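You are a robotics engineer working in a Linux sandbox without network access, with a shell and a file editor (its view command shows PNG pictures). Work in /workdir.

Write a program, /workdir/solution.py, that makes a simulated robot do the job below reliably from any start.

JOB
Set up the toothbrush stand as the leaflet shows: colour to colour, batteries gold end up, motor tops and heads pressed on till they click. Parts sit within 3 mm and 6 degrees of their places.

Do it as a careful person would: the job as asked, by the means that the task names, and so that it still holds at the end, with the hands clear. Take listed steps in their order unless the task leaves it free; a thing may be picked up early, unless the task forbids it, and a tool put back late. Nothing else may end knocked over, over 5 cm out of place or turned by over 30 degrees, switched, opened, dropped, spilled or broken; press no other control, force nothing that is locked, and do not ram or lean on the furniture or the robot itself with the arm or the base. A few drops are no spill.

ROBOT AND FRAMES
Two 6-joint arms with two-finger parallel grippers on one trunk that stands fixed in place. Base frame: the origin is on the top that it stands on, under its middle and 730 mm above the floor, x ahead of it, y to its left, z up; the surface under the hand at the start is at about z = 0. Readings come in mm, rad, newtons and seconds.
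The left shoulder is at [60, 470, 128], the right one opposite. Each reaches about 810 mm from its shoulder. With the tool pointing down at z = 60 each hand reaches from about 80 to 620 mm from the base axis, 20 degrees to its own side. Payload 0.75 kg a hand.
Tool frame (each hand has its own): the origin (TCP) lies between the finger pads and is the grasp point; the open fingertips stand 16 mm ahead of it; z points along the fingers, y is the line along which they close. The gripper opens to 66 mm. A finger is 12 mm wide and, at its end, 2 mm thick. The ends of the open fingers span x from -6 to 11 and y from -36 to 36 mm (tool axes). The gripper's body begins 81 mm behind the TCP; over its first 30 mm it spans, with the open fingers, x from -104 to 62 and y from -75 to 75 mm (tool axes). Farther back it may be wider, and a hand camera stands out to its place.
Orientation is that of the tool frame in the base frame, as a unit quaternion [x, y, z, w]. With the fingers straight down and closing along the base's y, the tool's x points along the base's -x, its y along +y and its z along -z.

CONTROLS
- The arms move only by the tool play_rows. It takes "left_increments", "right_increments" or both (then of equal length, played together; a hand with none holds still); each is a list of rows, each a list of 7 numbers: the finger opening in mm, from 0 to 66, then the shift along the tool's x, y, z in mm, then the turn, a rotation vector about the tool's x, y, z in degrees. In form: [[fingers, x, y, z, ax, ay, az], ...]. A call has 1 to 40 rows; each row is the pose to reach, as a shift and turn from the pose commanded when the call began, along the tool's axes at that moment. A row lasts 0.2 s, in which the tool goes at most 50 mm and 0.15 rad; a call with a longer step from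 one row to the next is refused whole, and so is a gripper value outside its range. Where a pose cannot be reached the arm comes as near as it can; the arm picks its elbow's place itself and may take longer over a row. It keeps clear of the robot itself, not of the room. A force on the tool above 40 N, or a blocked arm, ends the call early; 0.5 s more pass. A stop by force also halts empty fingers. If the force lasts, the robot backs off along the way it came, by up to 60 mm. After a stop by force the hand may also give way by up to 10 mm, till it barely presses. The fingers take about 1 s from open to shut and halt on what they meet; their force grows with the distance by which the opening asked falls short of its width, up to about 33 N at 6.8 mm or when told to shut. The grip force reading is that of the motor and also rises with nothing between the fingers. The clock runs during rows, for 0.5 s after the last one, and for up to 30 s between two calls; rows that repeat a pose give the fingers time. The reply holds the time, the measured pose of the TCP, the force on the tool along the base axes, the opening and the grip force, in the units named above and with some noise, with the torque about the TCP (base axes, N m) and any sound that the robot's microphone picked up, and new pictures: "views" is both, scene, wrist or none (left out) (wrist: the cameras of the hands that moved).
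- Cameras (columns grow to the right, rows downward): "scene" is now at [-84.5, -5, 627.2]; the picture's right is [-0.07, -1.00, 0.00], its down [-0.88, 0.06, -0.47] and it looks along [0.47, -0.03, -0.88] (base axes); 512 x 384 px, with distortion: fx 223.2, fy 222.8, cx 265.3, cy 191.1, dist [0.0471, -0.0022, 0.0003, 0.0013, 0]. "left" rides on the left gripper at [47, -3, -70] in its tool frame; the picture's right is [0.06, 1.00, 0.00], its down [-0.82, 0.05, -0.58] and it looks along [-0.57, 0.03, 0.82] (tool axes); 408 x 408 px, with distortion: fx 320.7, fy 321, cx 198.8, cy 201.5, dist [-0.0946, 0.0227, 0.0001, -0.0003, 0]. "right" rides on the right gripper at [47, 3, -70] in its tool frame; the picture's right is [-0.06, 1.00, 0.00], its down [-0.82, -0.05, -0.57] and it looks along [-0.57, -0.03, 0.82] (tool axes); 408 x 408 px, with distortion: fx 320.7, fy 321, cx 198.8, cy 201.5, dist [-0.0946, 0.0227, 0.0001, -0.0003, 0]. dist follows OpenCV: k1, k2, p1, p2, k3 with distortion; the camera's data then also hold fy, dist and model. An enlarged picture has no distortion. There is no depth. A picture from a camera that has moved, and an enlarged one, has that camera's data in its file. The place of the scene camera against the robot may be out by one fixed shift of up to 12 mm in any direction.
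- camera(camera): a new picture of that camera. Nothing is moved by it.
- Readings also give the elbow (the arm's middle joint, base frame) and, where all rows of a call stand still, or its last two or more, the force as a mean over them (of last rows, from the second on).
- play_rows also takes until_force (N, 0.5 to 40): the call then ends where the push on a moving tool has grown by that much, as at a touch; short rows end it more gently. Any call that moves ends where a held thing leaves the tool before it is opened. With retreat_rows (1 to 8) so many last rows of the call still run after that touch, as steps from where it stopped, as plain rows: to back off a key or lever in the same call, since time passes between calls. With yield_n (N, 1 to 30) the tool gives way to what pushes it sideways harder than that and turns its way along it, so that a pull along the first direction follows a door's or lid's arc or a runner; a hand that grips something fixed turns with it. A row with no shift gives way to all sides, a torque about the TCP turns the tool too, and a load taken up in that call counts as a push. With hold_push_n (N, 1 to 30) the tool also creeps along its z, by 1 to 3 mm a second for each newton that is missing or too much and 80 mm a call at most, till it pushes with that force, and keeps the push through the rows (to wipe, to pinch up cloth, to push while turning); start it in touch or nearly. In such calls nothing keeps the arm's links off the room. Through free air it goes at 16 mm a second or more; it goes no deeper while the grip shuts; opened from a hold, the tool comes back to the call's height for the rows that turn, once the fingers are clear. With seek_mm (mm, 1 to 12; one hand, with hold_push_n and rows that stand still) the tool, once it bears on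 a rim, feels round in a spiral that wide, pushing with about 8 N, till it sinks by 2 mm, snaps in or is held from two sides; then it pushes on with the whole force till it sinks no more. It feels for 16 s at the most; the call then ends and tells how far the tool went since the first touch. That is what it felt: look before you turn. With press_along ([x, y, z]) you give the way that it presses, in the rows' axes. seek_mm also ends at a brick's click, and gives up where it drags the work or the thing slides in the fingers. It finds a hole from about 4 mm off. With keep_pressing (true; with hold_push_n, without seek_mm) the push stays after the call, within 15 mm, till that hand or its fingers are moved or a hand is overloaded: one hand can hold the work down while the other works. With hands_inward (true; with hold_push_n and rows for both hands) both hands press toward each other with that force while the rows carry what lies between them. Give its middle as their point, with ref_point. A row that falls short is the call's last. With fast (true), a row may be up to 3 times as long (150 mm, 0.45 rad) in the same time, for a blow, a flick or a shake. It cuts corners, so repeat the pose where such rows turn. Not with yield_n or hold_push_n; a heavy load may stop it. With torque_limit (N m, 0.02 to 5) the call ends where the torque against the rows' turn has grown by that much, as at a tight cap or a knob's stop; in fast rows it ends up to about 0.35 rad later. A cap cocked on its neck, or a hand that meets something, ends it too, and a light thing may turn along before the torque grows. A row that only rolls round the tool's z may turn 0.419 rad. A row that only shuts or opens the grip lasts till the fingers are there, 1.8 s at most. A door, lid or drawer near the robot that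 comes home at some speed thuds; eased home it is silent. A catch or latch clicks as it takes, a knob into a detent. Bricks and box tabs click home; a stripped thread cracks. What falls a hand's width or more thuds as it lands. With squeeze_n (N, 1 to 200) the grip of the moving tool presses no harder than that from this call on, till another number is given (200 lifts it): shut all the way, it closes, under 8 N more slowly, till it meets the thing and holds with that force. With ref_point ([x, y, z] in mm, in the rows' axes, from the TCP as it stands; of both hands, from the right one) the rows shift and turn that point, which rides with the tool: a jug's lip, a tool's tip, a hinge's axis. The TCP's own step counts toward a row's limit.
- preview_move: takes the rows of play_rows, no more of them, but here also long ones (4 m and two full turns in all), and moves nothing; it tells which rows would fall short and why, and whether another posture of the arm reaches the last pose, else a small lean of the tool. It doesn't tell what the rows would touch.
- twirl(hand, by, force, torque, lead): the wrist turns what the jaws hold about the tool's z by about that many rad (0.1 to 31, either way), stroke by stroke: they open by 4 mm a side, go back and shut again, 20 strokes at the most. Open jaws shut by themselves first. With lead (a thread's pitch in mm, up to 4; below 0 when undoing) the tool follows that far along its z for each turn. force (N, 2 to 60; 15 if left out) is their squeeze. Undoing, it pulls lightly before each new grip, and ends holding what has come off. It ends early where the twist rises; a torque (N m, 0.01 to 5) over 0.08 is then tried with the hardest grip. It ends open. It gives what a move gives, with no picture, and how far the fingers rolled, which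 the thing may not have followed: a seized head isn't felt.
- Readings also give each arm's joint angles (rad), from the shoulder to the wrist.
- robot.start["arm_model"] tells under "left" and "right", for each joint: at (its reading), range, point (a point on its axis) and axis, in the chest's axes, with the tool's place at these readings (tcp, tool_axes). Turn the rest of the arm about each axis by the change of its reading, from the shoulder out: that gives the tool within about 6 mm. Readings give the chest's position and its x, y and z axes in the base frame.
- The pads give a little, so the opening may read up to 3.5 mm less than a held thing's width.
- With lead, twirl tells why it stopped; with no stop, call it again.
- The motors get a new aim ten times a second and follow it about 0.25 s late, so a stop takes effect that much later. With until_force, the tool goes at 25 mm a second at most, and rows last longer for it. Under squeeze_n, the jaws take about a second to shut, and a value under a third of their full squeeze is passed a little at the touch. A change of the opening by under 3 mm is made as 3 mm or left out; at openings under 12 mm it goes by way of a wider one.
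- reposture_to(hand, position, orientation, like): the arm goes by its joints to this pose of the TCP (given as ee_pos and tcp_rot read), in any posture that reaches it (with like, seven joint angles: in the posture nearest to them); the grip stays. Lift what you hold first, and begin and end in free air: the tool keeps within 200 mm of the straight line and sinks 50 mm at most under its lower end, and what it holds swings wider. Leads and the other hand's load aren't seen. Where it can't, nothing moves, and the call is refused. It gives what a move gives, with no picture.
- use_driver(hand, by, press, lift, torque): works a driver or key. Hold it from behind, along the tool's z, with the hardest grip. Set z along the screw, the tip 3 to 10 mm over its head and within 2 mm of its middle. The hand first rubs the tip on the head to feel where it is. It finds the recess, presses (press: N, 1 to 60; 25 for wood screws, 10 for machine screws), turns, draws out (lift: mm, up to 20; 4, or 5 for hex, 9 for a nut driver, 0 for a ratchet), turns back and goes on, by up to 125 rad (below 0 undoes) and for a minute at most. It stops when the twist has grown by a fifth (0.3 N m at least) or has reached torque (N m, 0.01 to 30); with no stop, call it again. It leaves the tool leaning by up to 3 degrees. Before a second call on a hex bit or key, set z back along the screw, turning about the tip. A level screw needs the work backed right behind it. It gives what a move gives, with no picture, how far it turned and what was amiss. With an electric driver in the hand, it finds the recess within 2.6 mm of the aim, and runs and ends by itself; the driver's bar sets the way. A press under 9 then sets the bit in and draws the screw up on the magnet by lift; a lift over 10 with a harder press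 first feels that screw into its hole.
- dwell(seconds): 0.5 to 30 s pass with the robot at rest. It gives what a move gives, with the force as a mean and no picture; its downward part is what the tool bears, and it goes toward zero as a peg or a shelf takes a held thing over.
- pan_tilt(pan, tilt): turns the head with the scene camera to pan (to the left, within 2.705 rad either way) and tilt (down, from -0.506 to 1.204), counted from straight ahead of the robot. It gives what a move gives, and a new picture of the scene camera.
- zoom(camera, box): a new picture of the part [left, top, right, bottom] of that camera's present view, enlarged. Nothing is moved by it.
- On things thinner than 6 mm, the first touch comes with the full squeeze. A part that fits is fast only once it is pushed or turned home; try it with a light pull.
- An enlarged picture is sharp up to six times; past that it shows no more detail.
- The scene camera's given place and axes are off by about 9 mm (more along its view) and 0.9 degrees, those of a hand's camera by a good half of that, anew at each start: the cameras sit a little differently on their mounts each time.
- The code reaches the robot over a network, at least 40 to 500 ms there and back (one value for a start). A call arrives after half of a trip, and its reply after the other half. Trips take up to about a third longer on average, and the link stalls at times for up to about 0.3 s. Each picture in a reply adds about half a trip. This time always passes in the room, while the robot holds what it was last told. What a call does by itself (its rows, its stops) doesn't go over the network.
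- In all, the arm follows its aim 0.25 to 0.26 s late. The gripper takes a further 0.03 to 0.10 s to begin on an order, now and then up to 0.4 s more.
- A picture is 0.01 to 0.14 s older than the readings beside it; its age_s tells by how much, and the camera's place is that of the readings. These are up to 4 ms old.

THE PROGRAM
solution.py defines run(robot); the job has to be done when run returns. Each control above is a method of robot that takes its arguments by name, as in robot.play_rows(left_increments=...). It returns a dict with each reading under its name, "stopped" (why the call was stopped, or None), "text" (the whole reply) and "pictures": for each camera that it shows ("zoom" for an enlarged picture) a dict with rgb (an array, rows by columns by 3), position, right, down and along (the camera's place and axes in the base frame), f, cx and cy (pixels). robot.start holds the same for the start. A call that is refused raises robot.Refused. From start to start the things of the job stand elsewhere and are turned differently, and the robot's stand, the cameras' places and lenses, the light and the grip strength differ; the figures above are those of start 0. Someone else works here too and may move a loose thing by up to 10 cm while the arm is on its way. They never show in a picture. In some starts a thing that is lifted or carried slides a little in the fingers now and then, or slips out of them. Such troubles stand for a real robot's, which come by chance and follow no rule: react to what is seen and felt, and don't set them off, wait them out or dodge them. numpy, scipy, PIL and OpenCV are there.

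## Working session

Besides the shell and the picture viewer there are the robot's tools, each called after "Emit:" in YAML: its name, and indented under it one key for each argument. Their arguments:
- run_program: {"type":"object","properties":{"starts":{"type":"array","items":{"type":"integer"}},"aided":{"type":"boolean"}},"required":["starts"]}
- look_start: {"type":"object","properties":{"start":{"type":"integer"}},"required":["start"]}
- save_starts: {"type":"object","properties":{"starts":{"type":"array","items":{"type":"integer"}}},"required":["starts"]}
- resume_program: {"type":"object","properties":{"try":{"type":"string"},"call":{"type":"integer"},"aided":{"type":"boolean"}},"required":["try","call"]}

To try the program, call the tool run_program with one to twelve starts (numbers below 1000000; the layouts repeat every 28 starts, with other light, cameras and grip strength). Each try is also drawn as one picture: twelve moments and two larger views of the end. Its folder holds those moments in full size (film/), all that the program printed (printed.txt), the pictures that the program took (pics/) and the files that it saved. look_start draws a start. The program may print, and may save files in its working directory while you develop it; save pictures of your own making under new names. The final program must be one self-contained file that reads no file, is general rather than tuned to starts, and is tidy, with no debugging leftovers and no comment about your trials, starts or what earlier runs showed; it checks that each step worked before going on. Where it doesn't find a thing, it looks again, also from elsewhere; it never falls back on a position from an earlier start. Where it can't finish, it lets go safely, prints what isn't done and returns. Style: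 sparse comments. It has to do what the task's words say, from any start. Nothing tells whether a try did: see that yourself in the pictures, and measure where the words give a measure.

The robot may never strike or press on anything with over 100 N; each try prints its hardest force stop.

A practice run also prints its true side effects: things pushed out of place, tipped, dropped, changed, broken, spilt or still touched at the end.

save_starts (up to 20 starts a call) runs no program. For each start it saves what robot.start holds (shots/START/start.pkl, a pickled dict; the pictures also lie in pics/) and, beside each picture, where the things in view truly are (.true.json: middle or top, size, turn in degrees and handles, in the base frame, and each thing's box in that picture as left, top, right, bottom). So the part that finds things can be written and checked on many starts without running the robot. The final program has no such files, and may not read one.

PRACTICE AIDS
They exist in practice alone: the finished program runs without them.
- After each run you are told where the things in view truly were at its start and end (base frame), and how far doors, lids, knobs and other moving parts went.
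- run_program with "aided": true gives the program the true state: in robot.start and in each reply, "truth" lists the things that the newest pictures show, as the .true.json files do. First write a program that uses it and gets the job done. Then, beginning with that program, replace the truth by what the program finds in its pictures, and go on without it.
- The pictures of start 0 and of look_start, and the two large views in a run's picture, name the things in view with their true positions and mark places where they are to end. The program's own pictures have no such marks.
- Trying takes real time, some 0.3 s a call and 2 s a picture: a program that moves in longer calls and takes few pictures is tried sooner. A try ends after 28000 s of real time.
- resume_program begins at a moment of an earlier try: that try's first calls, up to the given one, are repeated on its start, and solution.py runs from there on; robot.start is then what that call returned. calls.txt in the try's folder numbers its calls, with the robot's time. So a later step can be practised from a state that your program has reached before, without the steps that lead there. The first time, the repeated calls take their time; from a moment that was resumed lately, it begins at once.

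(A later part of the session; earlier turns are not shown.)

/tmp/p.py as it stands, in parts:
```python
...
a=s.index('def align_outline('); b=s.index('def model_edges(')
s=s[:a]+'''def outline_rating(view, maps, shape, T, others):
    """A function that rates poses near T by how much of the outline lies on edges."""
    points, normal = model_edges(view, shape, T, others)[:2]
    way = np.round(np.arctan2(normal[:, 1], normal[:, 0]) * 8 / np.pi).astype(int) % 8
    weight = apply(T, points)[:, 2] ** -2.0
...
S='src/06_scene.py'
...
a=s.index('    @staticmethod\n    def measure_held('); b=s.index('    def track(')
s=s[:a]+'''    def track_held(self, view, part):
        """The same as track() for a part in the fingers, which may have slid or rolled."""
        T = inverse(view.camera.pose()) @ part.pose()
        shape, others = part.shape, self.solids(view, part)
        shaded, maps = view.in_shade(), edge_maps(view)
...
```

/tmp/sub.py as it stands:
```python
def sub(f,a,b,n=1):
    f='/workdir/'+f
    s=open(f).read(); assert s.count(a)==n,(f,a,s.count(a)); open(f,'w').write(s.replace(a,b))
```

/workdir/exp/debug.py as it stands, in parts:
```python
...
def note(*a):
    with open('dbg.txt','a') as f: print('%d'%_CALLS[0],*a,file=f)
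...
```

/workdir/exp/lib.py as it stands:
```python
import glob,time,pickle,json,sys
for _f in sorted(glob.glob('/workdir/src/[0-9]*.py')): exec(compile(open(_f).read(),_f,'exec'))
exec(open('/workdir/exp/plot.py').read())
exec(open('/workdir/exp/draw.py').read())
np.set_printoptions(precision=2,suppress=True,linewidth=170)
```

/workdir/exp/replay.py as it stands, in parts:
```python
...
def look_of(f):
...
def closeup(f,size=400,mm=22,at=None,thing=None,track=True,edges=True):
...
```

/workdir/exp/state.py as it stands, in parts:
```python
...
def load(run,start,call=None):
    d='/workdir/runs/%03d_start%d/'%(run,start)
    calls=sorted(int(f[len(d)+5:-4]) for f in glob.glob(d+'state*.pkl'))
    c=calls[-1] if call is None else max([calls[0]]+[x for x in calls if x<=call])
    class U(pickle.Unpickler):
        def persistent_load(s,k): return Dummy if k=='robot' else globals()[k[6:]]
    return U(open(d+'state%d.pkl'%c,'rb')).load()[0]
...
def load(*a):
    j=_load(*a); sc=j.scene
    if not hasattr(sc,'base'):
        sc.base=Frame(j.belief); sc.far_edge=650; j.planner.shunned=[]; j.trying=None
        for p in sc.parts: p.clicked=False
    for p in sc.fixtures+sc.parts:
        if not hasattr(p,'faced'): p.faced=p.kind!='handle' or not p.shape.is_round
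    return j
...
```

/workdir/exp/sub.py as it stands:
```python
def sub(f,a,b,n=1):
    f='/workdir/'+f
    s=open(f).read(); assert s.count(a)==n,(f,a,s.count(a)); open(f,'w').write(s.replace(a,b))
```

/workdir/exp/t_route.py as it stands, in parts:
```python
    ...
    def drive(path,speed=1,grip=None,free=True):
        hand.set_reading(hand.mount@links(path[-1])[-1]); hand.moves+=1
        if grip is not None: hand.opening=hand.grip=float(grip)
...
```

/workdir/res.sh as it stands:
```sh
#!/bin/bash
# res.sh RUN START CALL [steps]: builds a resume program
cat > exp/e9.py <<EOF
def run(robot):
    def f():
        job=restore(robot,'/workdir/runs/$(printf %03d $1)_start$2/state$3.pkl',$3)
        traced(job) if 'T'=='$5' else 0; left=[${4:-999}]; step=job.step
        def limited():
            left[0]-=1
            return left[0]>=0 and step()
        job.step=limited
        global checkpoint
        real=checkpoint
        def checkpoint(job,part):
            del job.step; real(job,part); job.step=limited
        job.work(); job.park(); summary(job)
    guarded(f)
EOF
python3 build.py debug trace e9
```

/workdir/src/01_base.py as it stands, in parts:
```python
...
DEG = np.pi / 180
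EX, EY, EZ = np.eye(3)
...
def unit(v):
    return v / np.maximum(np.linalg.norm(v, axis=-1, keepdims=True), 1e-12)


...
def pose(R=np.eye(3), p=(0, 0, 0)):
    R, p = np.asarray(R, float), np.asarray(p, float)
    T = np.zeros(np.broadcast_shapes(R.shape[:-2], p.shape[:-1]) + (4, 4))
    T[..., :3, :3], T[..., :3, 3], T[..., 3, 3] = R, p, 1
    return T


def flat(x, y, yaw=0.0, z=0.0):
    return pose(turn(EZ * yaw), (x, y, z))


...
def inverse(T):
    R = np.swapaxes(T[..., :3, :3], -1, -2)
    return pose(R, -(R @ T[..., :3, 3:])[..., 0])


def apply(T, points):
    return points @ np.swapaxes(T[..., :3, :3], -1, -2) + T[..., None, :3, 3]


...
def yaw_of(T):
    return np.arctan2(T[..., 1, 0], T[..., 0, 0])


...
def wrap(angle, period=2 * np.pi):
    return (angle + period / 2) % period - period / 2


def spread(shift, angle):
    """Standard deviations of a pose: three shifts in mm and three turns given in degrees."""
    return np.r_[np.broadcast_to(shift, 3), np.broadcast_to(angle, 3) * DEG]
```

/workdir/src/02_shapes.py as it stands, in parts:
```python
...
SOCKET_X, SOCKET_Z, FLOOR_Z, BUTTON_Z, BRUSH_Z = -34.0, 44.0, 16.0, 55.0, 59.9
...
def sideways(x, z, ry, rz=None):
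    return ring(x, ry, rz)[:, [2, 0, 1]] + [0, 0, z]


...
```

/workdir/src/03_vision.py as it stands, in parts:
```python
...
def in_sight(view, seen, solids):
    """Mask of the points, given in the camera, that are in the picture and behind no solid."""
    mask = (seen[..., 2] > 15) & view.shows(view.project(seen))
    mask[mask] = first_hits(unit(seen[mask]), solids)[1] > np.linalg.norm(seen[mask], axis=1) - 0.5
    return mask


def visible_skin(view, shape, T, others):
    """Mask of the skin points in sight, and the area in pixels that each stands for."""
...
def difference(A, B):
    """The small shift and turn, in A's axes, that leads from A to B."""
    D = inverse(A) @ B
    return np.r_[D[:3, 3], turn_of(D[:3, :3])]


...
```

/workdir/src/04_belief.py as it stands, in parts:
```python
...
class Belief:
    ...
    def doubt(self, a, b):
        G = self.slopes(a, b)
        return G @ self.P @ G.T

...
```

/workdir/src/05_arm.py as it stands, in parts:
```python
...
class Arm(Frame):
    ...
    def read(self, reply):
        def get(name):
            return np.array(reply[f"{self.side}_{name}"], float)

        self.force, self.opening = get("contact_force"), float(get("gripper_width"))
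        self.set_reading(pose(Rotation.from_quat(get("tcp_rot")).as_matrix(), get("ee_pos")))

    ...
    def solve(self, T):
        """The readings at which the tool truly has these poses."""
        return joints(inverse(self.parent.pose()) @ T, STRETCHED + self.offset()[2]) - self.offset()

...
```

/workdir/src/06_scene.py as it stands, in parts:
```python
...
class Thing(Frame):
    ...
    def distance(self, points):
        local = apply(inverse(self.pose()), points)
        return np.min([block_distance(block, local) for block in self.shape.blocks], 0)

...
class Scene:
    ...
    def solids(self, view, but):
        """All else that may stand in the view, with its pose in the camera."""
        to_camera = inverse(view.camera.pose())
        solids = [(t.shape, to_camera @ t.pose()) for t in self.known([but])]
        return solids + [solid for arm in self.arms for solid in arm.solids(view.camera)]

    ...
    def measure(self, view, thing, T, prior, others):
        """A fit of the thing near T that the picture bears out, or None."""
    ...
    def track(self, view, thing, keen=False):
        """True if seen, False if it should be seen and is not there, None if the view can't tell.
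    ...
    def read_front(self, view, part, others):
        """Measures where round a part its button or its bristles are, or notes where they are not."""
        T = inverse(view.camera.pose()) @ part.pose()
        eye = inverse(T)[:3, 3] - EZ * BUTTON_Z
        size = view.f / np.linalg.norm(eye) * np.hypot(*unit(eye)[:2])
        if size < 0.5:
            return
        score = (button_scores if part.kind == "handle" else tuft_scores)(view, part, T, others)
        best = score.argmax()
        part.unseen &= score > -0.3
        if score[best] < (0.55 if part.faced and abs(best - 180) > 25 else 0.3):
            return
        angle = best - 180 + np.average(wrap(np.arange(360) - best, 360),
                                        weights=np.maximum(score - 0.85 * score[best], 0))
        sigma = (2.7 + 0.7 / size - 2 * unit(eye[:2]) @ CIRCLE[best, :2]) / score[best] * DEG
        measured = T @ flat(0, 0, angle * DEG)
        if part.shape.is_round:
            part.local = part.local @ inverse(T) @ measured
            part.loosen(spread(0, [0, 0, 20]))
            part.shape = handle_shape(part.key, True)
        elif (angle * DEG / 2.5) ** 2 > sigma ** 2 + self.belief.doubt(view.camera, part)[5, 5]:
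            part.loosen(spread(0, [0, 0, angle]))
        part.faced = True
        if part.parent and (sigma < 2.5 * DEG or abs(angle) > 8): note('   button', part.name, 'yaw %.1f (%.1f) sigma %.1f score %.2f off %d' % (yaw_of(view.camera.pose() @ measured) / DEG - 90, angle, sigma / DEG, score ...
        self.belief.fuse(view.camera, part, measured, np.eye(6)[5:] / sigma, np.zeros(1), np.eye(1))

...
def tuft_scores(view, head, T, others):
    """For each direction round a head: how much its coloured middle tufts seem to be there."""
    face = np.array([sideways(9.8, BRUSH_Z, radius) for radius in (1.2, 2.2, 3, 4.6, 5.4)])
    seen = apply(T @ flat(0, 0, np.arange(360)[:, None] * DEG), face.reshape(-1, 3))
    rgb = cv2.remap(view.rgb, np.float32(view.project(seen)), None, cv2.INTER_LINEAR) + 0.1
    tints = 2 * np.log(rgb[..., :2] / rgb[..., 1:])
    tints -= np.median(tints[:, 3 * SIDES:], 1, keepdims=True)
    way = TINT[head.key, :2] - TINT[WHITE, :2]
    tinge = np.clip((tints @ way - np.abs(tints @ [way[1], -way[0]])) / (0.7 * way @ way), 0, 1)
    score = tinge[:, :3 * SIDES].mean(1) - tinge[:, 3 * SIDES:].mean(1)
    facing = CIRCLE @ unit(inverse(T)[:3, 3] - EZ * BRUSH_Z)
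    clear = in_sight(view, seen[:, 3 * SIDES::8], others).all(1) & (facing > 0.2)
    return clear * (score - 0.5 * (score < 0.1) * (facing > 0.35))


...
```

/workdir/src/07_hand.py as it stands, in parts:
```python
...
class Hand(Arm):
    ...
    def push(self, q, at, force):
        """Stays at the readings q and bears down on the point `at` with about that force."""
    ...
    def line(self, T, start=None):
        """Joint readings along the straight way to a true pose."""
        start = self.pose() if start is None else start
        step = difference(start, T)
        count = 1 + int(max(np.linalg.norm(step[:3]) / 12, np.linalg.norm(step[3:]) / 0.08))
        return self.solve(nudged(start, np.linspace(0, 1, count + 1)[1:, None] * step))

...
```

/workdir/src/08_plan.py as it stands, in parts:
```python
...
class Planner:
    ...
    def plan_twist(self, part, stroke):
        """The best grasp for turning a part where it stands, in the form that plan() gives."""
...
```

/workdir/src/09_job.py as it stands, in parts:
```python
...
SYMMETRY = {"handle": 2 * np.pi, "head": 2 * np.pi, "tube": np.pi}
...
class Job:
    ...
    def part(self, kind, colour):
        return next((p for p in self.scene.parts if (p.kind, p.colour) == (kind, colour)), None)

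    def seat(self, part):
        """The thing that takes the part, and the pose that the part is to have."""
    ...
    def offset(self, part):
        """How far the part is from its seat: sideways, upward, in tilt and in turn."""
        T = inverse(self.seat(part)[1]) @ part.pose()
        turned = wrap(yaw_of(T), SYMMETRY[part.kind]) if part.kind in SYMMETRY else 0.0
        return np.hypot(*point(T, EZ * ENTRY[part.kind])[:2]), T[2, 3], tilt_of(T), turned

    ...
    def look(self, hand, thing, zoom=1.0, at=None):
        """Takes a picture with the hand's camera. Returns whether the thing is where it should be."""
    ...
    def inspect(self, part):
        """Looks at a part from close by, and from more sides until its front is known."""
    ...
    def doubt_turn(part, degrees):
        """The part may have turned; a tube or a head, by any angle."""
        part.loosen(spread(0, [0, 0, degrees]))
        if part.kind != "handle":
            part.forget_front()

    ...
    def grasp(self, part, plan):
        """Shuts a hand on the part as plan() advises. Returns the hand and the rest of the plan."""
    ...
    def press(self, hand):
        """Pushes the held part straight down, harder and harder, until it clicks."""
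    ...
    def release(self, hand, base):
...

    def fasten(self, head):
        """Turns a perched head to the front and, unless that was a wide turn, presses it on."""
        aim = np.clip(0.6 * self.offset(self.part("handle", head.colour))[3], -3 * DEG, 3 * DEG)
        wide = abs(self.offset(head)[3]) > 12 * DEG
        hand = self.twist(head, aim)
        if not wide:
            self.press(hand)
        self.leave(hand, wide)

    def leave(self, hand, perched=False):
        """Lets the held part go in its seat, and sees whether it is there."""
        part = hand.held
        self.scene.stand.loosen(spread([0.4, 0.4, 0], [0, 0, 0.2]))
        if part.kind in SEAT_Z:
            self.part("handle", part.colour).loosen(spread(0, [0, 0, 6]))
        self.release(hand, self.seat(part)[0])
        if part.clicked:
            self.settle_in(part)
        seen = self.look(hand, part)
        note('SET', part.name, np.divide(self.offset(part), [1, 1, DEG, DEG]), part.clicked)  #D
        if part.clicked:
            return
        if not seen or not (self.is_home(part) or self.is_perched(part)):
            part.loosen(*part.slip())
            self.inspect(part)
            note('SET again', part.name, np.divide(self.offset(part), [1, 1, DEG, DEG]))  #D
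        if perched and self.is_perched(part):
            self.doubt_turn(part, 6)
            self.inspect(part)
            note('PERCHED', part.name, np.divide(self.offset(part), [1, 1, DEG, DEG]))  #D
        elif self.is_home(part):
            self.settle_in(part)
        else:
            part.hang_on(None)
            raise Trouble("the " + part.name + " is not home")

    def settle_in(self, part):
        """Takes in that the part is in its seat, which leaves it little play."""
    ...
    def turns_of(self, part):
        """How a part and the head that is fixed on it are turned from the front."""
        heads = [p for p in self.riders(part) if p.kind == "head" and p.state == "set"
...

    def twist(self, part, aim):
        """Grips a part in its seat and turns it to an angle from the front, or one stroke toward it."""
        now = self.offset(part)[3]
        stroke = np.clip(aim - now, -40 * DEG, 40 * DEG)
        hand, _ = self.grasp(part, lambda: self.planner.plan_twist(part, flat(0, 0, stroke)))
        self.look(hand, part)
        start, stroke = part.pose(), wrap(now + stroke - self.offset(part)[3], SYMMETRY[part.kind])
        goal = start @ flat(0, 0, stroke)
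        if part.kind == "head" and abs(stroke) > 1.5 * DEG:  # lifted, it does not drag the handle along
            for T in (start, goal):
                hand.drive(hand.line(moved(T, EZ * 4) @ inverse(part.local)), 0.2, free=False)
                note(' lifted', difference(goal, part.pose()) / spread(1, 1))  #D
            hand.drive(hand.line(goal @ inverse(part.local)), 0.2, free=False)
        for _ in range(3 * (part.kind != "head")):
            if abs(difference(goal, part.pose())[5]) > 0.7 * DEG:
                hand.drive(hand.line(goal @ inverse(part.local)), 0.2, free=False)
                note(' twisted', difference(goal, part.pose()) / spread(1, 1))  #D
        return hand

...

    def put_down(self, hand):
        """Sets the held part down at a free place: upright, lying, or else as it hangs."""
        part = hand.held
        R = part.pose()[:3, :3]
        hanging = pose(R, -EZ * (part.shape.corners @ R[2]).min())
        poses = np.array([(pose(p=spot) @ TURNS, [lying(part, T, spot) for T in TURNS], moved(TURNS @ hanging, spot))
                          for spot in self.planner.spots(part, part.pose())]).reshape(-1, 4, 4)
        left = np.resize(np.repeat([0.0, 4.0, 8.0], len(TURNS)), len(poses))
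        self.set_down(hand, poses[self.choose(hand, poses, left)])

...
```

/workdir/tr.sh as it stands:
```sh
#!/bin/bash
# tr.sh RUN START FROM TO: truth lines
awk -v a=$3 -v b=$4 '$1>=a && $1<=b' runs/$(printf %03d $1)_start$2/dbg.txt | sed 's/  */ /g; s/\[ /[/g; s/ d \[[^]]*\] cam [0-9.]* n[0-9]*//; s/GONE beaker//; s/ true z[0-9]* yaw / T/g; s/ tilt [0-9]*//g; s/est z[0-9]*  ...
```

```bash
cd /workdir && awk '$1>=744' runs/028_start30/dbg.txt | sed 's/  */ /g; s/\[ /[/g; s/ d \[[^]]*\] cam [0-9.]* n[0-9]*//; s/GONE beaker//; s/ true / T /g' | grep -v ' end [a-z]* [a-z]* \[\| end [a-z]* [a-z]* [a-z]* \[\|button\|hover at' | cut -c1-140;  ./tr.sh 27 30 721 744
```

```text
744 ===== green head 446s
744 plan green head cost 0.8 left tilt -15 at 11 room 16.7
748 v237 True handle T z55 yaw -90 tilt 0 est z55 yaw -91.7 tilt 0 | head T z178 yaw -79 tilt 2 est z178 yaw -81.0 tilt 2
748 plan green head cost 0.7 left tilt -15 at 11 room 16.7
750 v238 True handle T z55 yaw -90 tilt 0 est z55 yaw -91.7 tilt 0 | head T z178 yaw -79 tilt 2 est z178 yaw -80.6 tilt 2
752 v239 True handle T z55 yaw -90 tilt 0 est z55 yaw -91.7 tilt 0 | head T z178 yaw -79 tilt 2 est z178 yaw -80.6 tilt 2
752 at grasp [0.1 -0.5 -0.8 -0. -0.1 -0.1]
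753 TR green before top 40/0 head -79/2 est -91.7 -80.6 handle -90.0 z [124.0, 178.0]
755 TR green set_grip top 40/0 head -79/2 est -91.7 -80.6 handle -90.0 z [124.0, 178.0]
755 closed 11.4 want 11.8 33.2
756 v240 True handle T z55 yaw -90 tilt 0 est z55 yaw -91.6 tilt 0 | head T z178 yaw -79 tilt 2 est z178 yaw -80.5 tilt 4
758 TR green drive top 40/0 head -79/2 est -91.6 -80.3 handle -90.0 z [127.0, 182.0]
758 lifted [0.4 1.8 3.4 0.2 -0. 10.9]
760 TR green drive top 30/1 head -89/2 est -91.6 -90.9 handle -100.0 z [124.0, 178.0]
760 lifted [-1.3 1.8 -0.3 0.6 0.3 0.3]
762 TR green drive top 30/1 head -89/2 est -91.6 -91.0 handle -100.0 z [124.0, 178.0]
764 TR green push top 30/1 head -89/2 est -91.6 -90.9 handle -100.0 z [124.0, 176.0]
764 press 6 [-1. 2.5 4.9 4. 2.3 -0.4] [-2.2 6.5 6.4]
766 TR green push top 30/1 head -88/2 est -91.6 -91.0 handle -100.0 z [123.0, 175.0]
766 press 10 [-0.5 1.4 3.7 3.8 2.2 -0.5] [2. -4.4 14.6]
767 SOUND heard snap
768 TR green push top 31/1 head -87/1 est -91.6 -91.0 handle -99.0 z [123.0, 171.0]
768 press 14 [-1.3 3. -0.5 4.3 2.5 -0.5] [-2.1 2.7 14. ]
770 TR green set_grip top 31/0 head -86/1 est -91.6 -90.8 handle -99.0 z [124.0, 171.0]
772 v241 True handle T z55 yaw -99 tilt 0 est z55 yaw -94.9 tilt 0 | head T z171 yaw -86 tilt 1 est z172 yaw -89.9 tilt 1
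772 SET green head [0.1 0.1 0.5 0.8] True
773 TR green end top 31/0 head -86/1 est -94.9 -89.9 handle -99.0 z [124.0, 171.0]
774 time 474
721 ===== blue handle 1005s
721 plan blue handle cost 2.1 left at 56 room 8.3
724 v232 True handle T-86 e-86.3
724 plan blue handle cost 1.9 left at 56 room 8.3
726 v233 True handle T-86 e-86.4
730 v234 True handle T-86 e-86.1
732 TR blue before top ? head ? est -86.1 -90.9 handle -86.0
734 TR blue set_grip top ? head ? est -86.1 -90.9 handle -86.0
734 closed 24.7 want 26.0 32.6
735 v235 True handle T-86 e-86.8
737 TR blue drive top ? head ? est -88.4 -93.2 handle -88.0
737 twisted [-0.1 -0.8 -0.3 -0. -0.1 -0.2]
739 TR blue set_grip top ? head ? est -88.3 -93.1 handle -88.0
743 v236 True handle T-88 e-87.4
743 TWISTED blue handle [4.5 -0.3] [3.2 -1.6]
744 ===== green head 1032s
744 plan green head cost 0.8 left-15 at 11 room 16.7
```

```bash
cd /workdir && sed -n 270,287p src/06_scene.py; cat > exp/t_yaw.py <<'E'
exec(open('/workdir/exp/replay.py').read())
import re,sys
from multiprocessing import Pool
def cases(run):
    f=open(run+'/log.pkl','rb'); truth=[None]
    while 1:
        try: name,k,r=pickle.load(f)
        except EOFError: break
        t=r.get('truth'); truth.append(t['things'] if isinstance(t,dict) else t)
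    for l in open(run+'/dbg.txt'):
        m=re.match(r'(\d+) +v(\d+) ',l)
        if m and int(m[1])>380: yield run+'/l%03d.pkl'%int(m[2]),truth[int(m[1])]
def work(c):
    f,truth=c; out=[]
    sc,v,t=look_of(f)
    if any(p.state=='held' for p in sc.parts) or v.f>340: return out
    sc.track(v,sc.stand)
    for h in sc.parts:
        tr=[x for x in truth if h.colour and x['name'].startswith(h.colour) and x['name'].endswith(h.kind)]
        if h.kind not in('head','handle') or not tr or h.state=='lost' or sc.stand.distance(h.pose()[None,:3,3])[0]>140 or abs(tr[0]['centre'][2]-(55 if h.kind=='handle' else 174))>5: continue
        T=inverse(v.camera.pose())@h.pose(); others=sc.solids(v,h)
        mask,area=visible_skin(v,h.shape,T,others)
        if area[mask].sum()<150: continue
        prior=sc.belief.doubt(v.camera,h)+np.diag(spread(0.3,[.3,.3,4])**2)
        fit=sc.measure(v,h,T,prior,others)
        if not fit: continue
        T=fit[0]; eye=inverse(T)[:3,3]-EZ*(BUTTON_Z if h.kind=='handle' else BRUSH_Z)
        true=tr[0]['yaw']+90; S=inverse(sc.stand.pose())@v.camera.pose()
        tip=apply(T,h.shape.corners[h.shape.corners[:,2]>1.6*h.shape.middle[2]])
        score=(button_scores if h.kind=='handle' else tuft_scores)(v,h,T,others); best=score.argmax()
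        ang=best-180+np.average(wrap(np.arange(360)-best,360),weights=np.maximum(score-0.85*score[best],0)+1e-12)
        H,y=fit[1]; sig=np.sqrt(np.linalg.inv(H.T@H+np.linalg.inv(prior+np.diag(spread(0,[0,0,40])**2)))[5,5])/DEG
        out.append(dict(f=f,kind=h.kind,colour=h.colour,edge=yaw_of(S@T)/DEG-true,tuft=yaw_of(S@T)/DEG+ang-true,score=score[best],far=np.linalg.norm(eye),az=wrap(np.arctan2(eye[1],eye[0])/DEG-180,360),el=np.arcsin(unit(eye)[2])/DEG,clear=in_sight(v,tip,others).mean(),found=fit[2],sig=sig,target=h is t,state=h.state))
    return out
if __name__=='__main__':
    C=[c for run in sorted(glob.glob('/workdir/runs/027_*')) for c in cases(run)]
    with Pool(4) as p: R=sum(p.map(work,C,4),[])
    pickle.dump(R,open('/workdir/exp/yaws.pkl','wb')); print(len(C),len(R))
E
nproc; OMP_NUM_THREADS=1 timeout 560 python3 exp/t_yaw.py
```

```text
        """Follows the things in the view, the surest first. Returns the outcome for each."""
        eye = view.camera.pose()[:3, 3]

        def rank(thing):
            far = np.linalg.norm(point(thing.pose(), thing.shape.middle) - eye)
            return thing is not self.stand, thing.kind == "battery", far / thing.shape.radius

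        things = sorted(self.known([self.leaflet] + self.boards), key=rank)
        return {thing: self.track(view, thing, thing is target) for thing in things}

    def read_front(self, view, part, others):
        """Measures where round a part its button or its bristles are, or notes where they are not."""
        T = inverse(view.camera.pose()) @ part.pose()
        eye = inverse(T)[:3, 3] - EZ * BUTTON_Z
        size = view.f / np.linalg.norm(eye) * np.hypot(*unit(eye)[:2])
        if size < 0.5:
            return
        score = (button_scores if part.kind == "handle" else tuft_scores)(view, part, T, others)
2
954 1557
```

```bash
cd /workdir && cat > /tmp/t8.py <<'E'
import pickle,numpy as np
R=pickle.load(open('/workdir/exp/yaws.pkl','rb'))
def st(v): v=np.array(v); return 'n%3d m%5.1f sd%4.1f max%4.1f'%(len(v),v.mean(),v.std(),np.abs(v).max()) if len(v) else 'n  0'+' '*23
H=[r for r in R if r['kind']=='head' and r['far']>125]
print('head by az (clear>.85, far>125): edge | tuft(score>.3)')
for a,b in((-180,-120),(-120,-60),(-60,-40),(-40,-20),(-20,-7),(-7,7),(7,20),(20,40),(40,60),(60,120),(120,180)):
    S=[r for r in H if a<=r['az']<b]
    print(a,b,st([r['edge'] for r in S if r['clear']>.85]),'|',st([r['tuft'] for r in S if r['score']>.3]))
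for c in('red','yellow','green','blue'):
    S=[r for r in H if r['colour']==c and abs(r['az'])<40]
    print(c,st([r['edge'] for r in S if r['clear']>.85]),'|',st([r['tuft'] for r in S if r['score']>.3]))
for a,b in((0,40),(40,50),(50,60),(60,70),(70,90)):
    S=[r for r in H if a<=r['el']<b and abs(r['az'])<60]
    print('el',a,b,st([r['edge'] for r in S if r['clear']>.85]),'|',st([r['tuft'] for r in S if r['score']>.3]))
for s in sorted({r['f'][14:25] for r in H}):
    S=[r for r in H if s in r['f'] and abs(r['az'])<60]
    print(s,st([r['edge'] for r in S if r['clear']>.85]),'|',st([r['tuft'] for r in S if r['score']>.3]))
H=[r for r in R if r['kind']=='handle']
print('handle')
for a,b in((-90,-60),(-60,-40),(-40,-20),(-20,-7),(-7,7),(7,20),(20,40),(40,60),(60,90)):
    S=[r for r in H if a<=r['az']<b]
    print(a,b,st([r['edge'] for r in S]),'|',st([r['tuft'] for r in S if r['score']>.3]))
E
python3 /tmp/t8.py
```

```text
head by az (clear>.85, far>125): edge | tuft(score>.3)
-180 -120 n  3 m -6.9 sd15.7 max28.7 | n  0                       
-120 -60 n 70 m  0.8 sd 1.3 max 3.7 | n 25 m  1.5 sd 1.1 max 4.9
-60 -40 n 18 m  0.9 sd 0.8 max 2.5 | n 16 m  0.7 sd 0.8 max 2.3
-40 -20 n  3 m -0.5 sd 1.6 max 2.8 | n  3 m -0.0 sd 0.5 max 0.7
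-20 -7 n  7 m  1.8 sd 3.9 max10.7 | n  8 m -0.8 sd 0.6 max 1.7
-7 7 n 55 m  0.2 sd 2.1 max10.2 | n 55 m  0.3 sd 1.8 max12.7
7 20 n  8 m -4.5 sd 3.4 max 8.6 | n  9 m  2.0 sd 4.1 max13.4
20 40 n 13 m -1.0 sd 1.0 max 2.5 | n 13 m  0.0 sd 0.9 max 1.9
40 60 n 16 m -1.1 sd 0.6 max 2.2 | n 15 m -1.0 sd 1.1 max 3.4
60 120 n 34 m -1.0 sd 2.0 max 6.6 | n 14 m -1.5 sd 0.6 max 2.5
120 180 n  5 m -2.7 sd 2.0 max 5.7 | n  0                       
red n 28 m  0.7 sd 3.0 max10.7 | n 28 m  0.1 sd 0.8 max 1.7
yellow n 29 m -1.2 sd 3.3 max10.2 | n 30 m -0.1 sd 0.6 max 1.4
green n 29 m -0.5 sd 1.3 max 2.9 | n 30 m  0.9 sd 3.3 max13.4
blue n  0                        | n  0                       
el 0 40 n 88 m -0.1 sd 2.8 max10.7 | n 88 m  0.1 sd 0.9 max 3.4
el 40 50 n 14 m -0.5 sd 1.0 max 2.2 | n 16 m  1.5 sd 4.4 max13.4
el 50 60 n 13 m -0.8 sd 1.3 max 2.2 | n 13 m -0.6 sd 0.9 max 1.8
el 60 70 n  5 m -0.4 sd 0.6 max 1.1 | n  2 m -0.4 sd 0.5 max 0.9
el 70 90 n  0                        | n  0                       
027_start28 n 22 m -0.1 sd 2.1 max 8.3 | n 22 m  0.1 sd 1.0 max 3.4
027_start29 n 17 m -0.5 sd 2.4 max 7.6 | n 17 m  0.4 sd 0.7 max 2.1
027_start30 n  9 m -1.0 sd 1.1 max 2.1 | n  9 m -0.3 sd 1.0 max 2.4
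027_start31 n 24 m -0.7 sd 2.3 max 8.6 | n 23 m  0.2 sd 0.9 max 2.3
027_start32 n 22 m  0.2 sd 2.5 max10.2 | n 22 m  0.8 sd 3.9 max13.4
027_start37 n 26 m  0.0 sd 2.9 max10.7 | n 26 m -0.2 sd 0.8 max 1.8
handle
-90 -60 n154 m  0.3 sd 1.4 max 5.1 | n 73 m -0.7 sd 2.6 max 6.2
-60 -40 n114 m  0.8 sd 1.4 max 4.3 | n 88 m  1.2 sd 1.4 max 3.9
-40 -20 n121 m  0.4 sd 1.3 max 6.4 | n115 m -0.0 sd 0.8 max 2.0
-20 -7 n 20 m -0.0 sd 0.8 max 1.8 | n 19 m -0.1 sd 0.6 max 1.2
-7 7 n132 m -0.1 sd 1.3 max 5.7 | n132 m -0.1 sd 0.7 max 2.4
7 20 n 17 m -0.5 sd 3.1 max12.2 | n 12 m -0.4 sd 0.9 max 2.1
20 40 n 98 m -0.2 sd 1.0 max 3.5 | n 92 m  0.3 sd 0.9 max 4.0
40 60 n105 m -0.2 sd 1.4 max11.8 | n 71 m -1.0 sd 1.2 max 3.3
60 90 n 97 m -0.2 sd 0.9 max 2.3 | n 32 m  0.1 sd 2.2 max 4.2
```

```bash
cd /workdir && cat > /tmp/t9.py <<'E'
exec(open('/workdir/exp/replay.py').read())
R=pickle.load(open('/workdir/exp/yaws.pkl','rb'))
S=[r for r in R if r['kind']=='head' and r['score']>.3 and abs(r['tuft'])>2.2 and abs(r['az'])<60 and r['far']>125]
ims=[]
for r in S:
    print({k:(round(float(v),1) if not isinstance(v,str) else v[-20:]) for k,v in r.items()})
    ims.append(closeup(r['f'],300,14,at=EZ*BRUSH_Z,thing=r['colour']+' head',track=False,edges=False))
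cv2.imwrite('/tmp/a.png',np.hstack(ims[:6])[...,::-1])
E
python3 /tmp/t9.py
```

```text
{'f': '027_start28/l251.pkl', 'kind': 'head', 'colour': 'red', 'edge': -0.6, 'tuft': -3.4, 'score': 0.6, 'far': 177.7, 'az': 59.1, 'el': 38.7, 'clear': 1.0, 'found': 1.0, 'sig': 1.7, 'target': 1.0, 'state': 'set'}
{'f': '027_start30/l306.pkl', 'kind': 'head', 'colour': 'yellow', 'edge': -1.3, 'tuft': -2.4, 'score': 0.5, 'far': 171.4, 'az': 58.2, 'el': 39.7, 'clear': 1.0, 'found': 0.9, 'sig': 1.6, 'target': 1.0, 'state': 'set'}
{'f': '027_start31/l236.pkl', 'kind': 'head', 'colour': 'red', 'edge': 1.8, 'tuft': 2.3, 'score': 0.8, 'far': 132.5, 'az': -59.2, 'el': 36.7, 'clear': 1.0, 'found': 1.0, 'sig': 1.1, 'target': 1.0, 'state': 'loose'}
{'f': '027_start32/l237.pkl', 'kind': 'head', 'colour': 'green', 'edge': -1.6, 'tuft': 13.4, 'score': 0.4, 'far': 180.9, 'az': 10.8, 'el': 40.1, 'clear': 0.7, 'found': 0.9, 'sig': 3.8, 'target': 0.0, 'state': 'set'}
{'f': '027_start32/l238.pkl', 'kind': 'head', 'colour': 'green', 'edge': 9.7, 'tuft': 12.7, 'score': 0.3, 'far': 181.5, 'az': -0.5, 'el': 40.5, 'clear': 0.7, 'found': 0.9, 'sig': 4.6, 'target': 0.0, 'state': 'set'}
```

View /tmp/a.png

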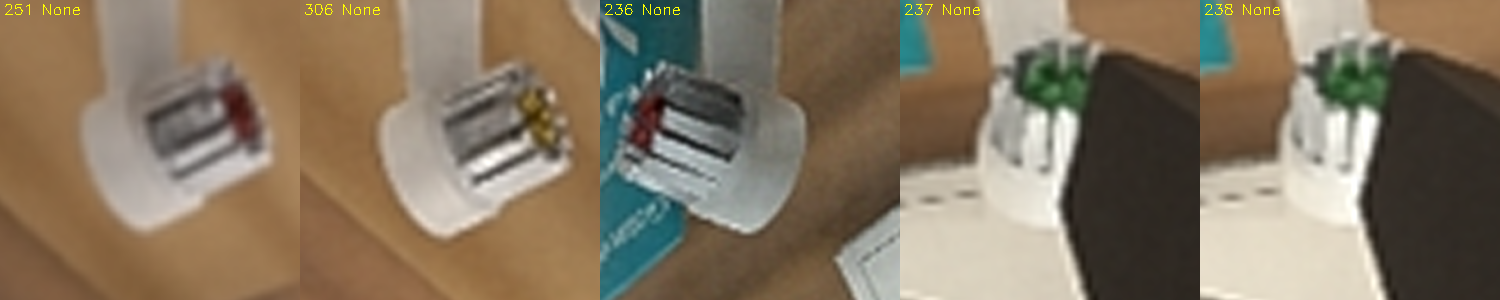

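```bash
cd /workdir && python3 - <<'E'
exec(open('exp/sub.py').read())
f='src/09_job.py'
s=open(f).read()
a=s.index('    def twist(self, part, aim):'); b=s.index('    def put_down(self, hand):')
s=s[:a]+'''    def grasp_to_turn(self, part, aim):
        """Grips a part in its seat. Returns the hand and the stroke toward an angle from the front."""
        now = self.offset(part)[3]
        stroke = np.clip(aim - now, -40 * DEG, 40 * DEG)
        hand, _ = self.grasp(part, lambda: self.planner.plan_twist(part, flat(0, 0, stroke)))
        self.look(hand, part)
        return hand, wrap(now + stroke - self.offset(part)[3], SYMMETRY[part.kind])

    def straighten(self, part):
        """Turns a part on the stand, with the parts that ride on it, to face the front."""
        turns = self.turns_of(part)
        hand, stroke = self.grasp_to_turn(part, turns[0] - (max(turns) + min(turns)) / 2)
        goal = part.pose() @ flat(0, 0, stroke)
        for _ in range(3):
            if abs(difference(goal, part.pose())[5]) > 0.7 * DEG:
                hand.drive(hand.line(goal @ inverse(part.local)), 0.2, free=False)
                note(' twisted', difference(goal, part.pose()) / spread(1, 1))  #D
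        self.release(hand, self.scene.stand)
        self.settle_in(part)
        self.doubt_turn(part, 2)
        self.inspect(part)
        note('TWISTED', part.name, np.array(turns) / DEG, np.array(self.turns_of(part)) / DEG)  #D

'''+s[b:]
a=s.index('    def fasten(self, head):'); b=s.index('    def leave(self, hand, perched=False):')
s=s[:a]+'''    def fasten(self, head):
        """Lines a perched head up with its handle and, unless that was a wide turn, presses it on."""
        aim = np.clip(0.7 * self.offset(self.part("handle", head.colour))[3], -3 * DEG, 3 * DEG)
        wide = abs(self.offset(head)[3] - aim) > (4 + head.turns / 2) * DEG
        hand, stroke = self.grasp_to_turn(head, aim)
        start = head.pose()
        if abs(stroke) > DEG:  # borne down on, the handle does not turn along
            for angle in np.linspace(0, stroke, 2 + int(abs(stroke) / 0.15)):
                hand.push(hand.solve(start @ flat(0, 0, angle) @ inverse(head.local)), start[:3, 3], 4)
                note(' twisted', difference(start @ flat(0, 0, stroke), head.pose()) / spread(1, 1))  #D
        if not wide:
            self.press(hand)
        self.leave(hand, wide)

'''+s[b:]
open(f,'w').write(s)
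f='src/06_scene.py'
sub(f,'''            clear = thing.kind != "handle" and in_sight(view, tip, others).mean() > 0.85 \\
                and (far > 135 or not isinstance(thing.parent, Thing))
''','''            telling = {"tube": True, "head": abs(unit(inverse(T)[:2, 3])[0]) < 0.85}.get(thing.kind)
            clear = telling and in_sight(view, tip, others).mean() > 0.85 \\
                and (far > 135 or not isinstance(thing.parent, Thing))
''')
sub(f,'''        if score[best] < (0.55 if part.faced and abs(best - 180) > 25 else 0.3):
            return
''','''        half_hidden = not (score[best - 12] and score[best - 348])
        if half_hidden or score[best] < (0.55 if part.faced and abs(best - 180) > 25 else 0.3):
            return
''')
sub(f,'''/ score[best] * DEG
''','''/ score[best] * DEG
        sigma *= 0.7 if part.kind == "head" else 0.9
''')
sub(f,"sideways(9.8, BRUSH_Z","sideways(9.95, BRUSH_Z")
E
cp exp/yaws.pkl /tmp/yaws_old.pkl; sed -i 's/Pool(4)/Pool(2)/' exp/t_yaw.py; OMP_NUM_THREADS=1 timeout 560 python3 exp/t_yaw.py; python3 /tmp/t8.py | head -12
```

```text
954 1557
head by az (clear>.85, far>125): edge | tuft(score>.3)
-180 -120 n  3 m -6.9 sd15.7 max28.7 | n  0                       
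-120 -60 n 70 m  0.8 sd 1.3 max 3.7 | n 26 m  0.1 sd 1.2 max 3.6
-60 -40 n 18 m  0.9 sd 0.8 max 2.5 | n 16 m -0.4 sd 0.8 max 1.8
-40 -20 n  3 m -0.5 sd 1.6 max 2.8 | n  3 m -0.5 sd 0.5 max 0.9
-20 -7 n  7 m  1.8 sd 3.9 max10.7 | n  8 m -0.9 sd 0.7 max 1.9
-7 7 n 55 m  0.2 sd 2.1 max10.2 | n 55 m  0.3 sd 1.8 max12.7
7 20 n  8 m -4.5 sd 3.4 max 8.6 | n  9 m  2.0 sd 3.7 max12.4
20 40 n 13 m -1.0 sd 1.0 max 2.5 | n 13 m  0.5 sd 0.9 max 2.4
40 60 n 16 m -1.1 sd 0.6 max 2.2 | n 15 m  0.0 sd 1.2 max 2.2
60 120 n 34 m -1.0 sd 2.0 max 6.6 | n 14 m -0.2 sd 0.7 max 1.4
120 180 n  5 m -2.7 sd 2.0 max 5.7 | n  0                       
```

```bash
cd /workdir && sed -i 's/sideways(9.95, BRUSH_Z/sideways(9.9, BRUSH_Z/' src/06_scene.py && grep -n 'half_hidden\|telling\|sideways(9' src/06_scene.py && grep -n -A16 'def fasten' src/09_job.py && ./res.sh 27 30 744 3 T
```

```text
146:            telling = {"tube": True, "head": abs(unit(inverse(T)[:2, 3])[0]) < 0.85}.get(thing.kind)
147:            clear = telling and in_sight(view, tip, others).mean() > 0.85 \
291:        half_hidden = not (score[best - 12] and score[best - 348])
292:        if half_hidden or score[best] < (0.55 if part.faced and abs(best - 180) > 25 else 0.3):
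524:    face = np.array([sideways(9.9, BRUSH_Z, radius) for radius in (1.2, 2.2, 3, 4.6, 5.4)])
414:    def fasten(self, head):
415-        """Lines a perched head up with its handle and, unless that was a wide turn, presses it on."""
416-        aim = np.clip(0.7 * self.offset(self.part("handle", head.colour))[3], -3 * DEG, 3 * DEG)
417-        wide = abs(self.offset(head)[3] - aim) > (4 + head.turns / 2) * DEG
418-        hand, stroke = self.grasp_to_turn(head, aim)
419-        start = head.pose()
420-        if abs(stroke) > DEG:  # borne down on, the handle does not turn along
421-            for angle in np.linspace(0, stroke, 2 + int(abs(stroke) / 0.15)):
422-                hand.push(hand.solve(start @ flat(0, 0, angle) @ inverse(head.local)), start[:3, 3], 4)
423-                note(' twisted', difference(start @ flat(0, 0, stroke), head.pose()) / spread(1, 1))  #D
424-        if not wide:
425-            self.press(hand)
426-        self.leave(hand, wide)
427-
428-    def leave(self, hand, perched=False):
429-        """Lets the held part go in its seat, and sees whether it is there."""
430-        part = hand.held
```

Emit:
resume_program:
  try: "027_start30"
  call: 744
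  aided: true

```text
start 30: the program ran to its end; ended at 1388 s after 77 calls; force stops 0; side effects: none; picture: runs/029_start30/film.png
truly, at the start (base frame, mm): red brush handle middle [313.0, 252.0, 47.0], turned 116.0 degrees; black brush battery middle [377.0, 329.0, 33.0], turned -142.0 degrees; yellow brush handle middle [273.0, 444.0, 13.0], turned -179.0 degrees; black brush battery middle [271.0, 293.0, 33.0], turned 81.0 degrees; green brush handle middle [429.0, 114.0, 13.0], turned 27.0 degrees; black brush battery middle [384.0, 382.0, 33.0], turned -26.0 degrees; blue brush handle middle [314.0, 324.0, 47.0], turned -45.0 degrees; black brush battery middle [236.0, 254.0, 33.0], turned 86.0 degrees; orange rinse beaker middle [432.0, 253.0, 46.0], turned -154.0 degrees; teal toothpaste tube middle [363.0, -235.0, 63.0], turned -165.0 degrees; red motor top middle [385.0, -327.0, 21.0], turned 175.0 degrees; red brush head middle [247.0, -310.0, 41.0], turned -94.0 degrees; yellow motor top middle [343.0, -302.0, 21.0], turned 64.0 degrees; yellow brush head middle [250.0, -256.0, 41.0], turned -94.0 degrees; green motor top middle [466.0, -109.0, 13.0], turned -170.0 degrees; green brush head middle [254.0, -202.0, 41.0], turned -94.0 degrees
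truly, at the end (base frame, mm): red brush handle middle [291.0, 111.0, 55.0], turned -91.0 degrees; yellow brush handle middle [291.0, 57.0, 55.0], turned -90.0 degrees; green brush handle middle [291.0, 3.0, 55.0], turned -86.0 degrees; blue brush handle middle [291.0, -50.0, 55.0], turned -88.0 degrees; orange rinse beaker middle [353.0, 85.0, 54.0], turned -163.0 degrees; teal toothpaste tube middle [353.0, -25.0, 71.0], turned -89.0 degrees; red motor top middle [291.0, 111.0, 124.0], turned 77.0 degrees; red brush head middle [171.0, -2.0, 33.0], turned -90.0 degrees; yellow motor top middle [291.0, 57.0, 124.0], turned -160.0 degrees; yellow brush head middle [251.0, -256.0, 41.0], turned -94.0 degrees; green motor top middle [291.0, 3.0, 124.0], turned 44.0 degrees; green brush head middle [290.0, 3.0, 171.0], turned -82.0 degrees; blue motor top middle [291.0, -50.0, 124.0], turned -97.0 degrees; blue brush head middle [289.0, -50.0, 171.0], turned -92.0 degrees; brush handle board middle [335.0, 290.0, 10.0], turned -90.0 degrees; brush head board middle [324.0, -234.0, 11.0], turned -94.0 degrees
```

```bash
cd /workdir && awk '$1>=744 && $1<=805' runs/029_start30/dbg.txt | sed 's/  */ /g; s/\[ /[/g; s/ d \[[^]]*\] cam [0-9.]* n[0-9]*//; s/GONE beaker//; s/ true / T /g' | grep -v 'button\|hover at\|plan\|at grasp' | cut -c1-125
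```

```text
744 ===== green head 0s
748 v237 True handle T z55 yaw -90 tilt 0 est z55 yaw -91.7 tilt 0 | head T z178 yaw -79 tilt 2 est z178 yaw -81.0 tilt 2
750 v238 True handle T z55 yaw -90 tilt 0 est z55 yaw -91.7 tilt 0 | head T z178 yaw -79 tilt 2 est z178 yaw -80.5 tilt 2
752 v239 True handle T z55 yaw -90 tilt 0 est z55 yaw -91.7 tilt 0 | head T z178 yaw -79 tilt 2 est z178 yaw -80.5 tilt 2
753 TR green before top 40/0 head -79/2 est -91.7 -80.5 handle -90.0 z [124.0, 178.0]
755 TR green set_grip top 40/0 head -79/2 est -91.7 -80.5 handle -90.0 z [124.0, 178.0]
755 closed 11.4 want 11.8 33.2
756 v240 True handle T z55 yaw -90 tilt 0 est z55 yaw -91.6 tilt 0 | head T z178 yaw -79 tilt 2 est z178 yaw -80.4 tilt 4
758 TR green push top 40/0 head -79/2 est -91.6 -80.4 handle -90.0 z [124.0, 177.0]
758 twisted [0.6 0. -1.7 -0.1 -0.1 11. ]
760 TR green push top 40/1 head -84/2 est -91.6 -85.9 handle -90.0 z [124.0, 176.0]
760 twisted [-1. -0.9 -2. 0.2 -0.1 5.5]
762 TR green push top 39/1 head -88/1 est -91.6 -90.9 handle -91.0 z [124.0, 176.0]
762 twisted [-0.1 -0.9 -2.5 -0.1 0. 0.4]
764 TR green set_grip top 39/0 head -88/1 est -91.6 -90.9 handle -91.0 z [124.0, 176.0]
766 v241 True handle T z55 yaw -91 tilt 0 est z55 yaw -91.6 tilt 0 | head T z176 yaw -88 tilt 1 est z174 yaw -88.6 tilt 3
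766 SET green head [1.1 2.7 3. 2. ] False
768 v242 True handle T z55 yaw -91 tilt 0 est z55 yaw -90.3 tilt 0 | head T z176 yaw -88 tilt 1 est z176 yaw -91.9 tilt 2
771 v243 True handle T z55 yaw -91 tilt 0 est z55 yaw -90.4 tilt 0 | head T z176 yaw -88 tilt 1 est z176 yaw -92.0 tilt 2
771 PERCHED green head [0.2 4.4 1.8 -1.4]
772 TR green end top 39/0 head -88/1 est -90.4 -92.0 handle -91.0 z [124.0, 176.0]
772 ===== green head 30s
776 v244 True handle T z55 yaw -91 tilt 0 est z55 yaw -90.4 tilt 0 | head T z176 yaw -88 tilt 1 est z176 yaw -92.0 tilt 2
778 v245 True handle T z55 yaw -91 tilt 0 est z55 yaw -90.4 tilt 0 | head T z176 yaw -88 tilt 1 est z176 yaw -91.9 tilt 2
780 v246 True handle T z55 yaw -91 tilt 0 est z55 yaw -90.4 tilt 0 | head T z176 yaw -88 tilt 1 est z176 yaw -91.9 tilt 2
781 TR green before top 39/0 head -88/1 est -90.4 -91.9 handle -91.0 z [124.0, 176.0]
783 TR green set_grip top 44/1 head -83/0 est -90.4 -91.9 handle -86.0 z [124.0, 176.0]
783 closed 11.0 want 11.8 33.5
784 v247 True handle T z55 yaw -86 tilt 1 est z55 yaw -90.4 tilt 0 | head T z176 yaw -83 tilt 0 est z176 yaw -91.8 tilt 2
786 TR green push top 44/1 head -83/1 est -90.4 -91.9 handle -86.0 z [124.0, 176.0]
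786 twisted [0.4 0.6 -0.6 0. -0. -1.4]
788 TR green push top 44/0 head -82/1 est -90.4 -90.4 handle -86.0 z [124.0, 176.0]
788 twisted [0.6 1.8 -0.8 0.4 0.2 0.1]
790 TR green push top 44/1 head -82/1 est -90.4 -90.4 handle -86.0 z [124.0, 176.0]
790 press 6 [1.4 1.1 3.5 2.4 1.2 0.1] [2.8 -5. 12.7]
792 TR green push top 44/0 head -82/1 est -90.4 -90.4 handle -86.0 z [123.0, 175.0]
792 press 10 [0.8 1.5 2.7 2.6 1.3 0.1] [-0.6 0.9 11.8]
793 SOUND heard snap
794 TR green push top 44/0 head -82/1 est -90.4 -90.3 handle -86.0 z [123.0, 171.0]
794 press 14 [0.2 2.3 -1.4 3.1 1.5 0.2] [-0.3 -1.3 14.9]
796 TR green set_grip top 44/0 head -82/0 est -90.4 -90.3 handle -86.0 z [124.0, 171.0]
798 v248 True handle T z55 yaw -86 tilt 0 est z55 yaw -91.5 tilt 0 | head T z171 yaw -82 tilt 0 est z171 yaw -90.5 tilt 0
798 SET green head [0.2 -0.1 0.3 0.4] True
799 TR green end top 44/0 head -82/0 est -91.5 -90.5 handle -86.0 z [124.0, 171.0]
799 ===== red head 58s
803 v249 True handle T z55 yaw -91 tilt 0 est z55 yaw -92.7 tilt 0 | head T z41 yaw -94 tilt 0 est z41 yaw -94.7 tilt 0
805 v250 True handle T z55 yaw -91 tilt 0 est z55 yaw -92.7 tilt 0 | head T z41 yaw -94 tilt 0 est z41 yaw -94.9 tilt 0
```

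```bash
cd /workdir && awk '$1>=766 && $1<=785' runs/029_start30/dbg.txt | grep 'button\| v2' | sed 's/  */ /g' | cut -c1-90; cat > /tmp/t9.py <<'E'
exec(open('/workdir/exp/replay.py').read())
ims=[closeup('/workdir/runs/029_start30/l%d.pkl'%n,400,mm,at=EZ*z,track=True,edges=True) for n,mm,z in((242,30,45),(243,30,45),(246,40,35),(247,40,35))]
cv2.imwrite('/tmp/a.png',np.hstack(ims)[...,::-1])
E
python3 /tmp/t9.py
```

```text
766 v241 True d [ 1.4 0.6 -1.1 -1.4 -0.1 2.4] cam 0.4 n8 handle true z55 yaw -91 tilt 0 es
768 button green head yaw -92.1 (-2.1) sigma 0.9 score 0.82 off 12
768 button green handle yaw -90.0 (2.3) sigma 2.1 score 0.83 off 12
768 button blue handle yaw -86.6 (0.1) sigma 2.0 score 0.99 off 41
768 v242 True d [-0.4 1.4 2.2 -0.9 -0.1 -3.2] cam 0.9 n11 handle true z55 yaw -91 tilt 0 e
771 button blue head yaw -92.1 (-1.5) sigma 1.3 score 0.67 off -7
771 button green head yaw -91.8 (0.2) sigma 1.4 score 0.73 off -29
771 v243 True d [-0.2 -0.5 0.8 -0.6 -0.4 -0.1] cam 0.6 n13 handle true z55 yaw -91 tilt 0 
776 v244 True d [ 0. -1. -0.4 0. -0.3 -0.1] cam 0.9 n8 handle true z55 yaw -91 tilt 0 est 
778 v245 True d [-0.3 -0.2 0.5 0.3 0.1 0.1] cam 0.6 n7 handle true z55 yaw -91 tilt 0 est 
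780 v246 True d [-0.2 -0.2 0. 0.3 0. 0. ] cam 0.3 n6 handle true z55 yaw -91 tilt 0 est z5
784 v247 True d [ 0.6 -1.3 0.1 0.5 -0.1 0. ] cam 0.7 n6 handle true z55 yaw -86 tilt 1 est
```

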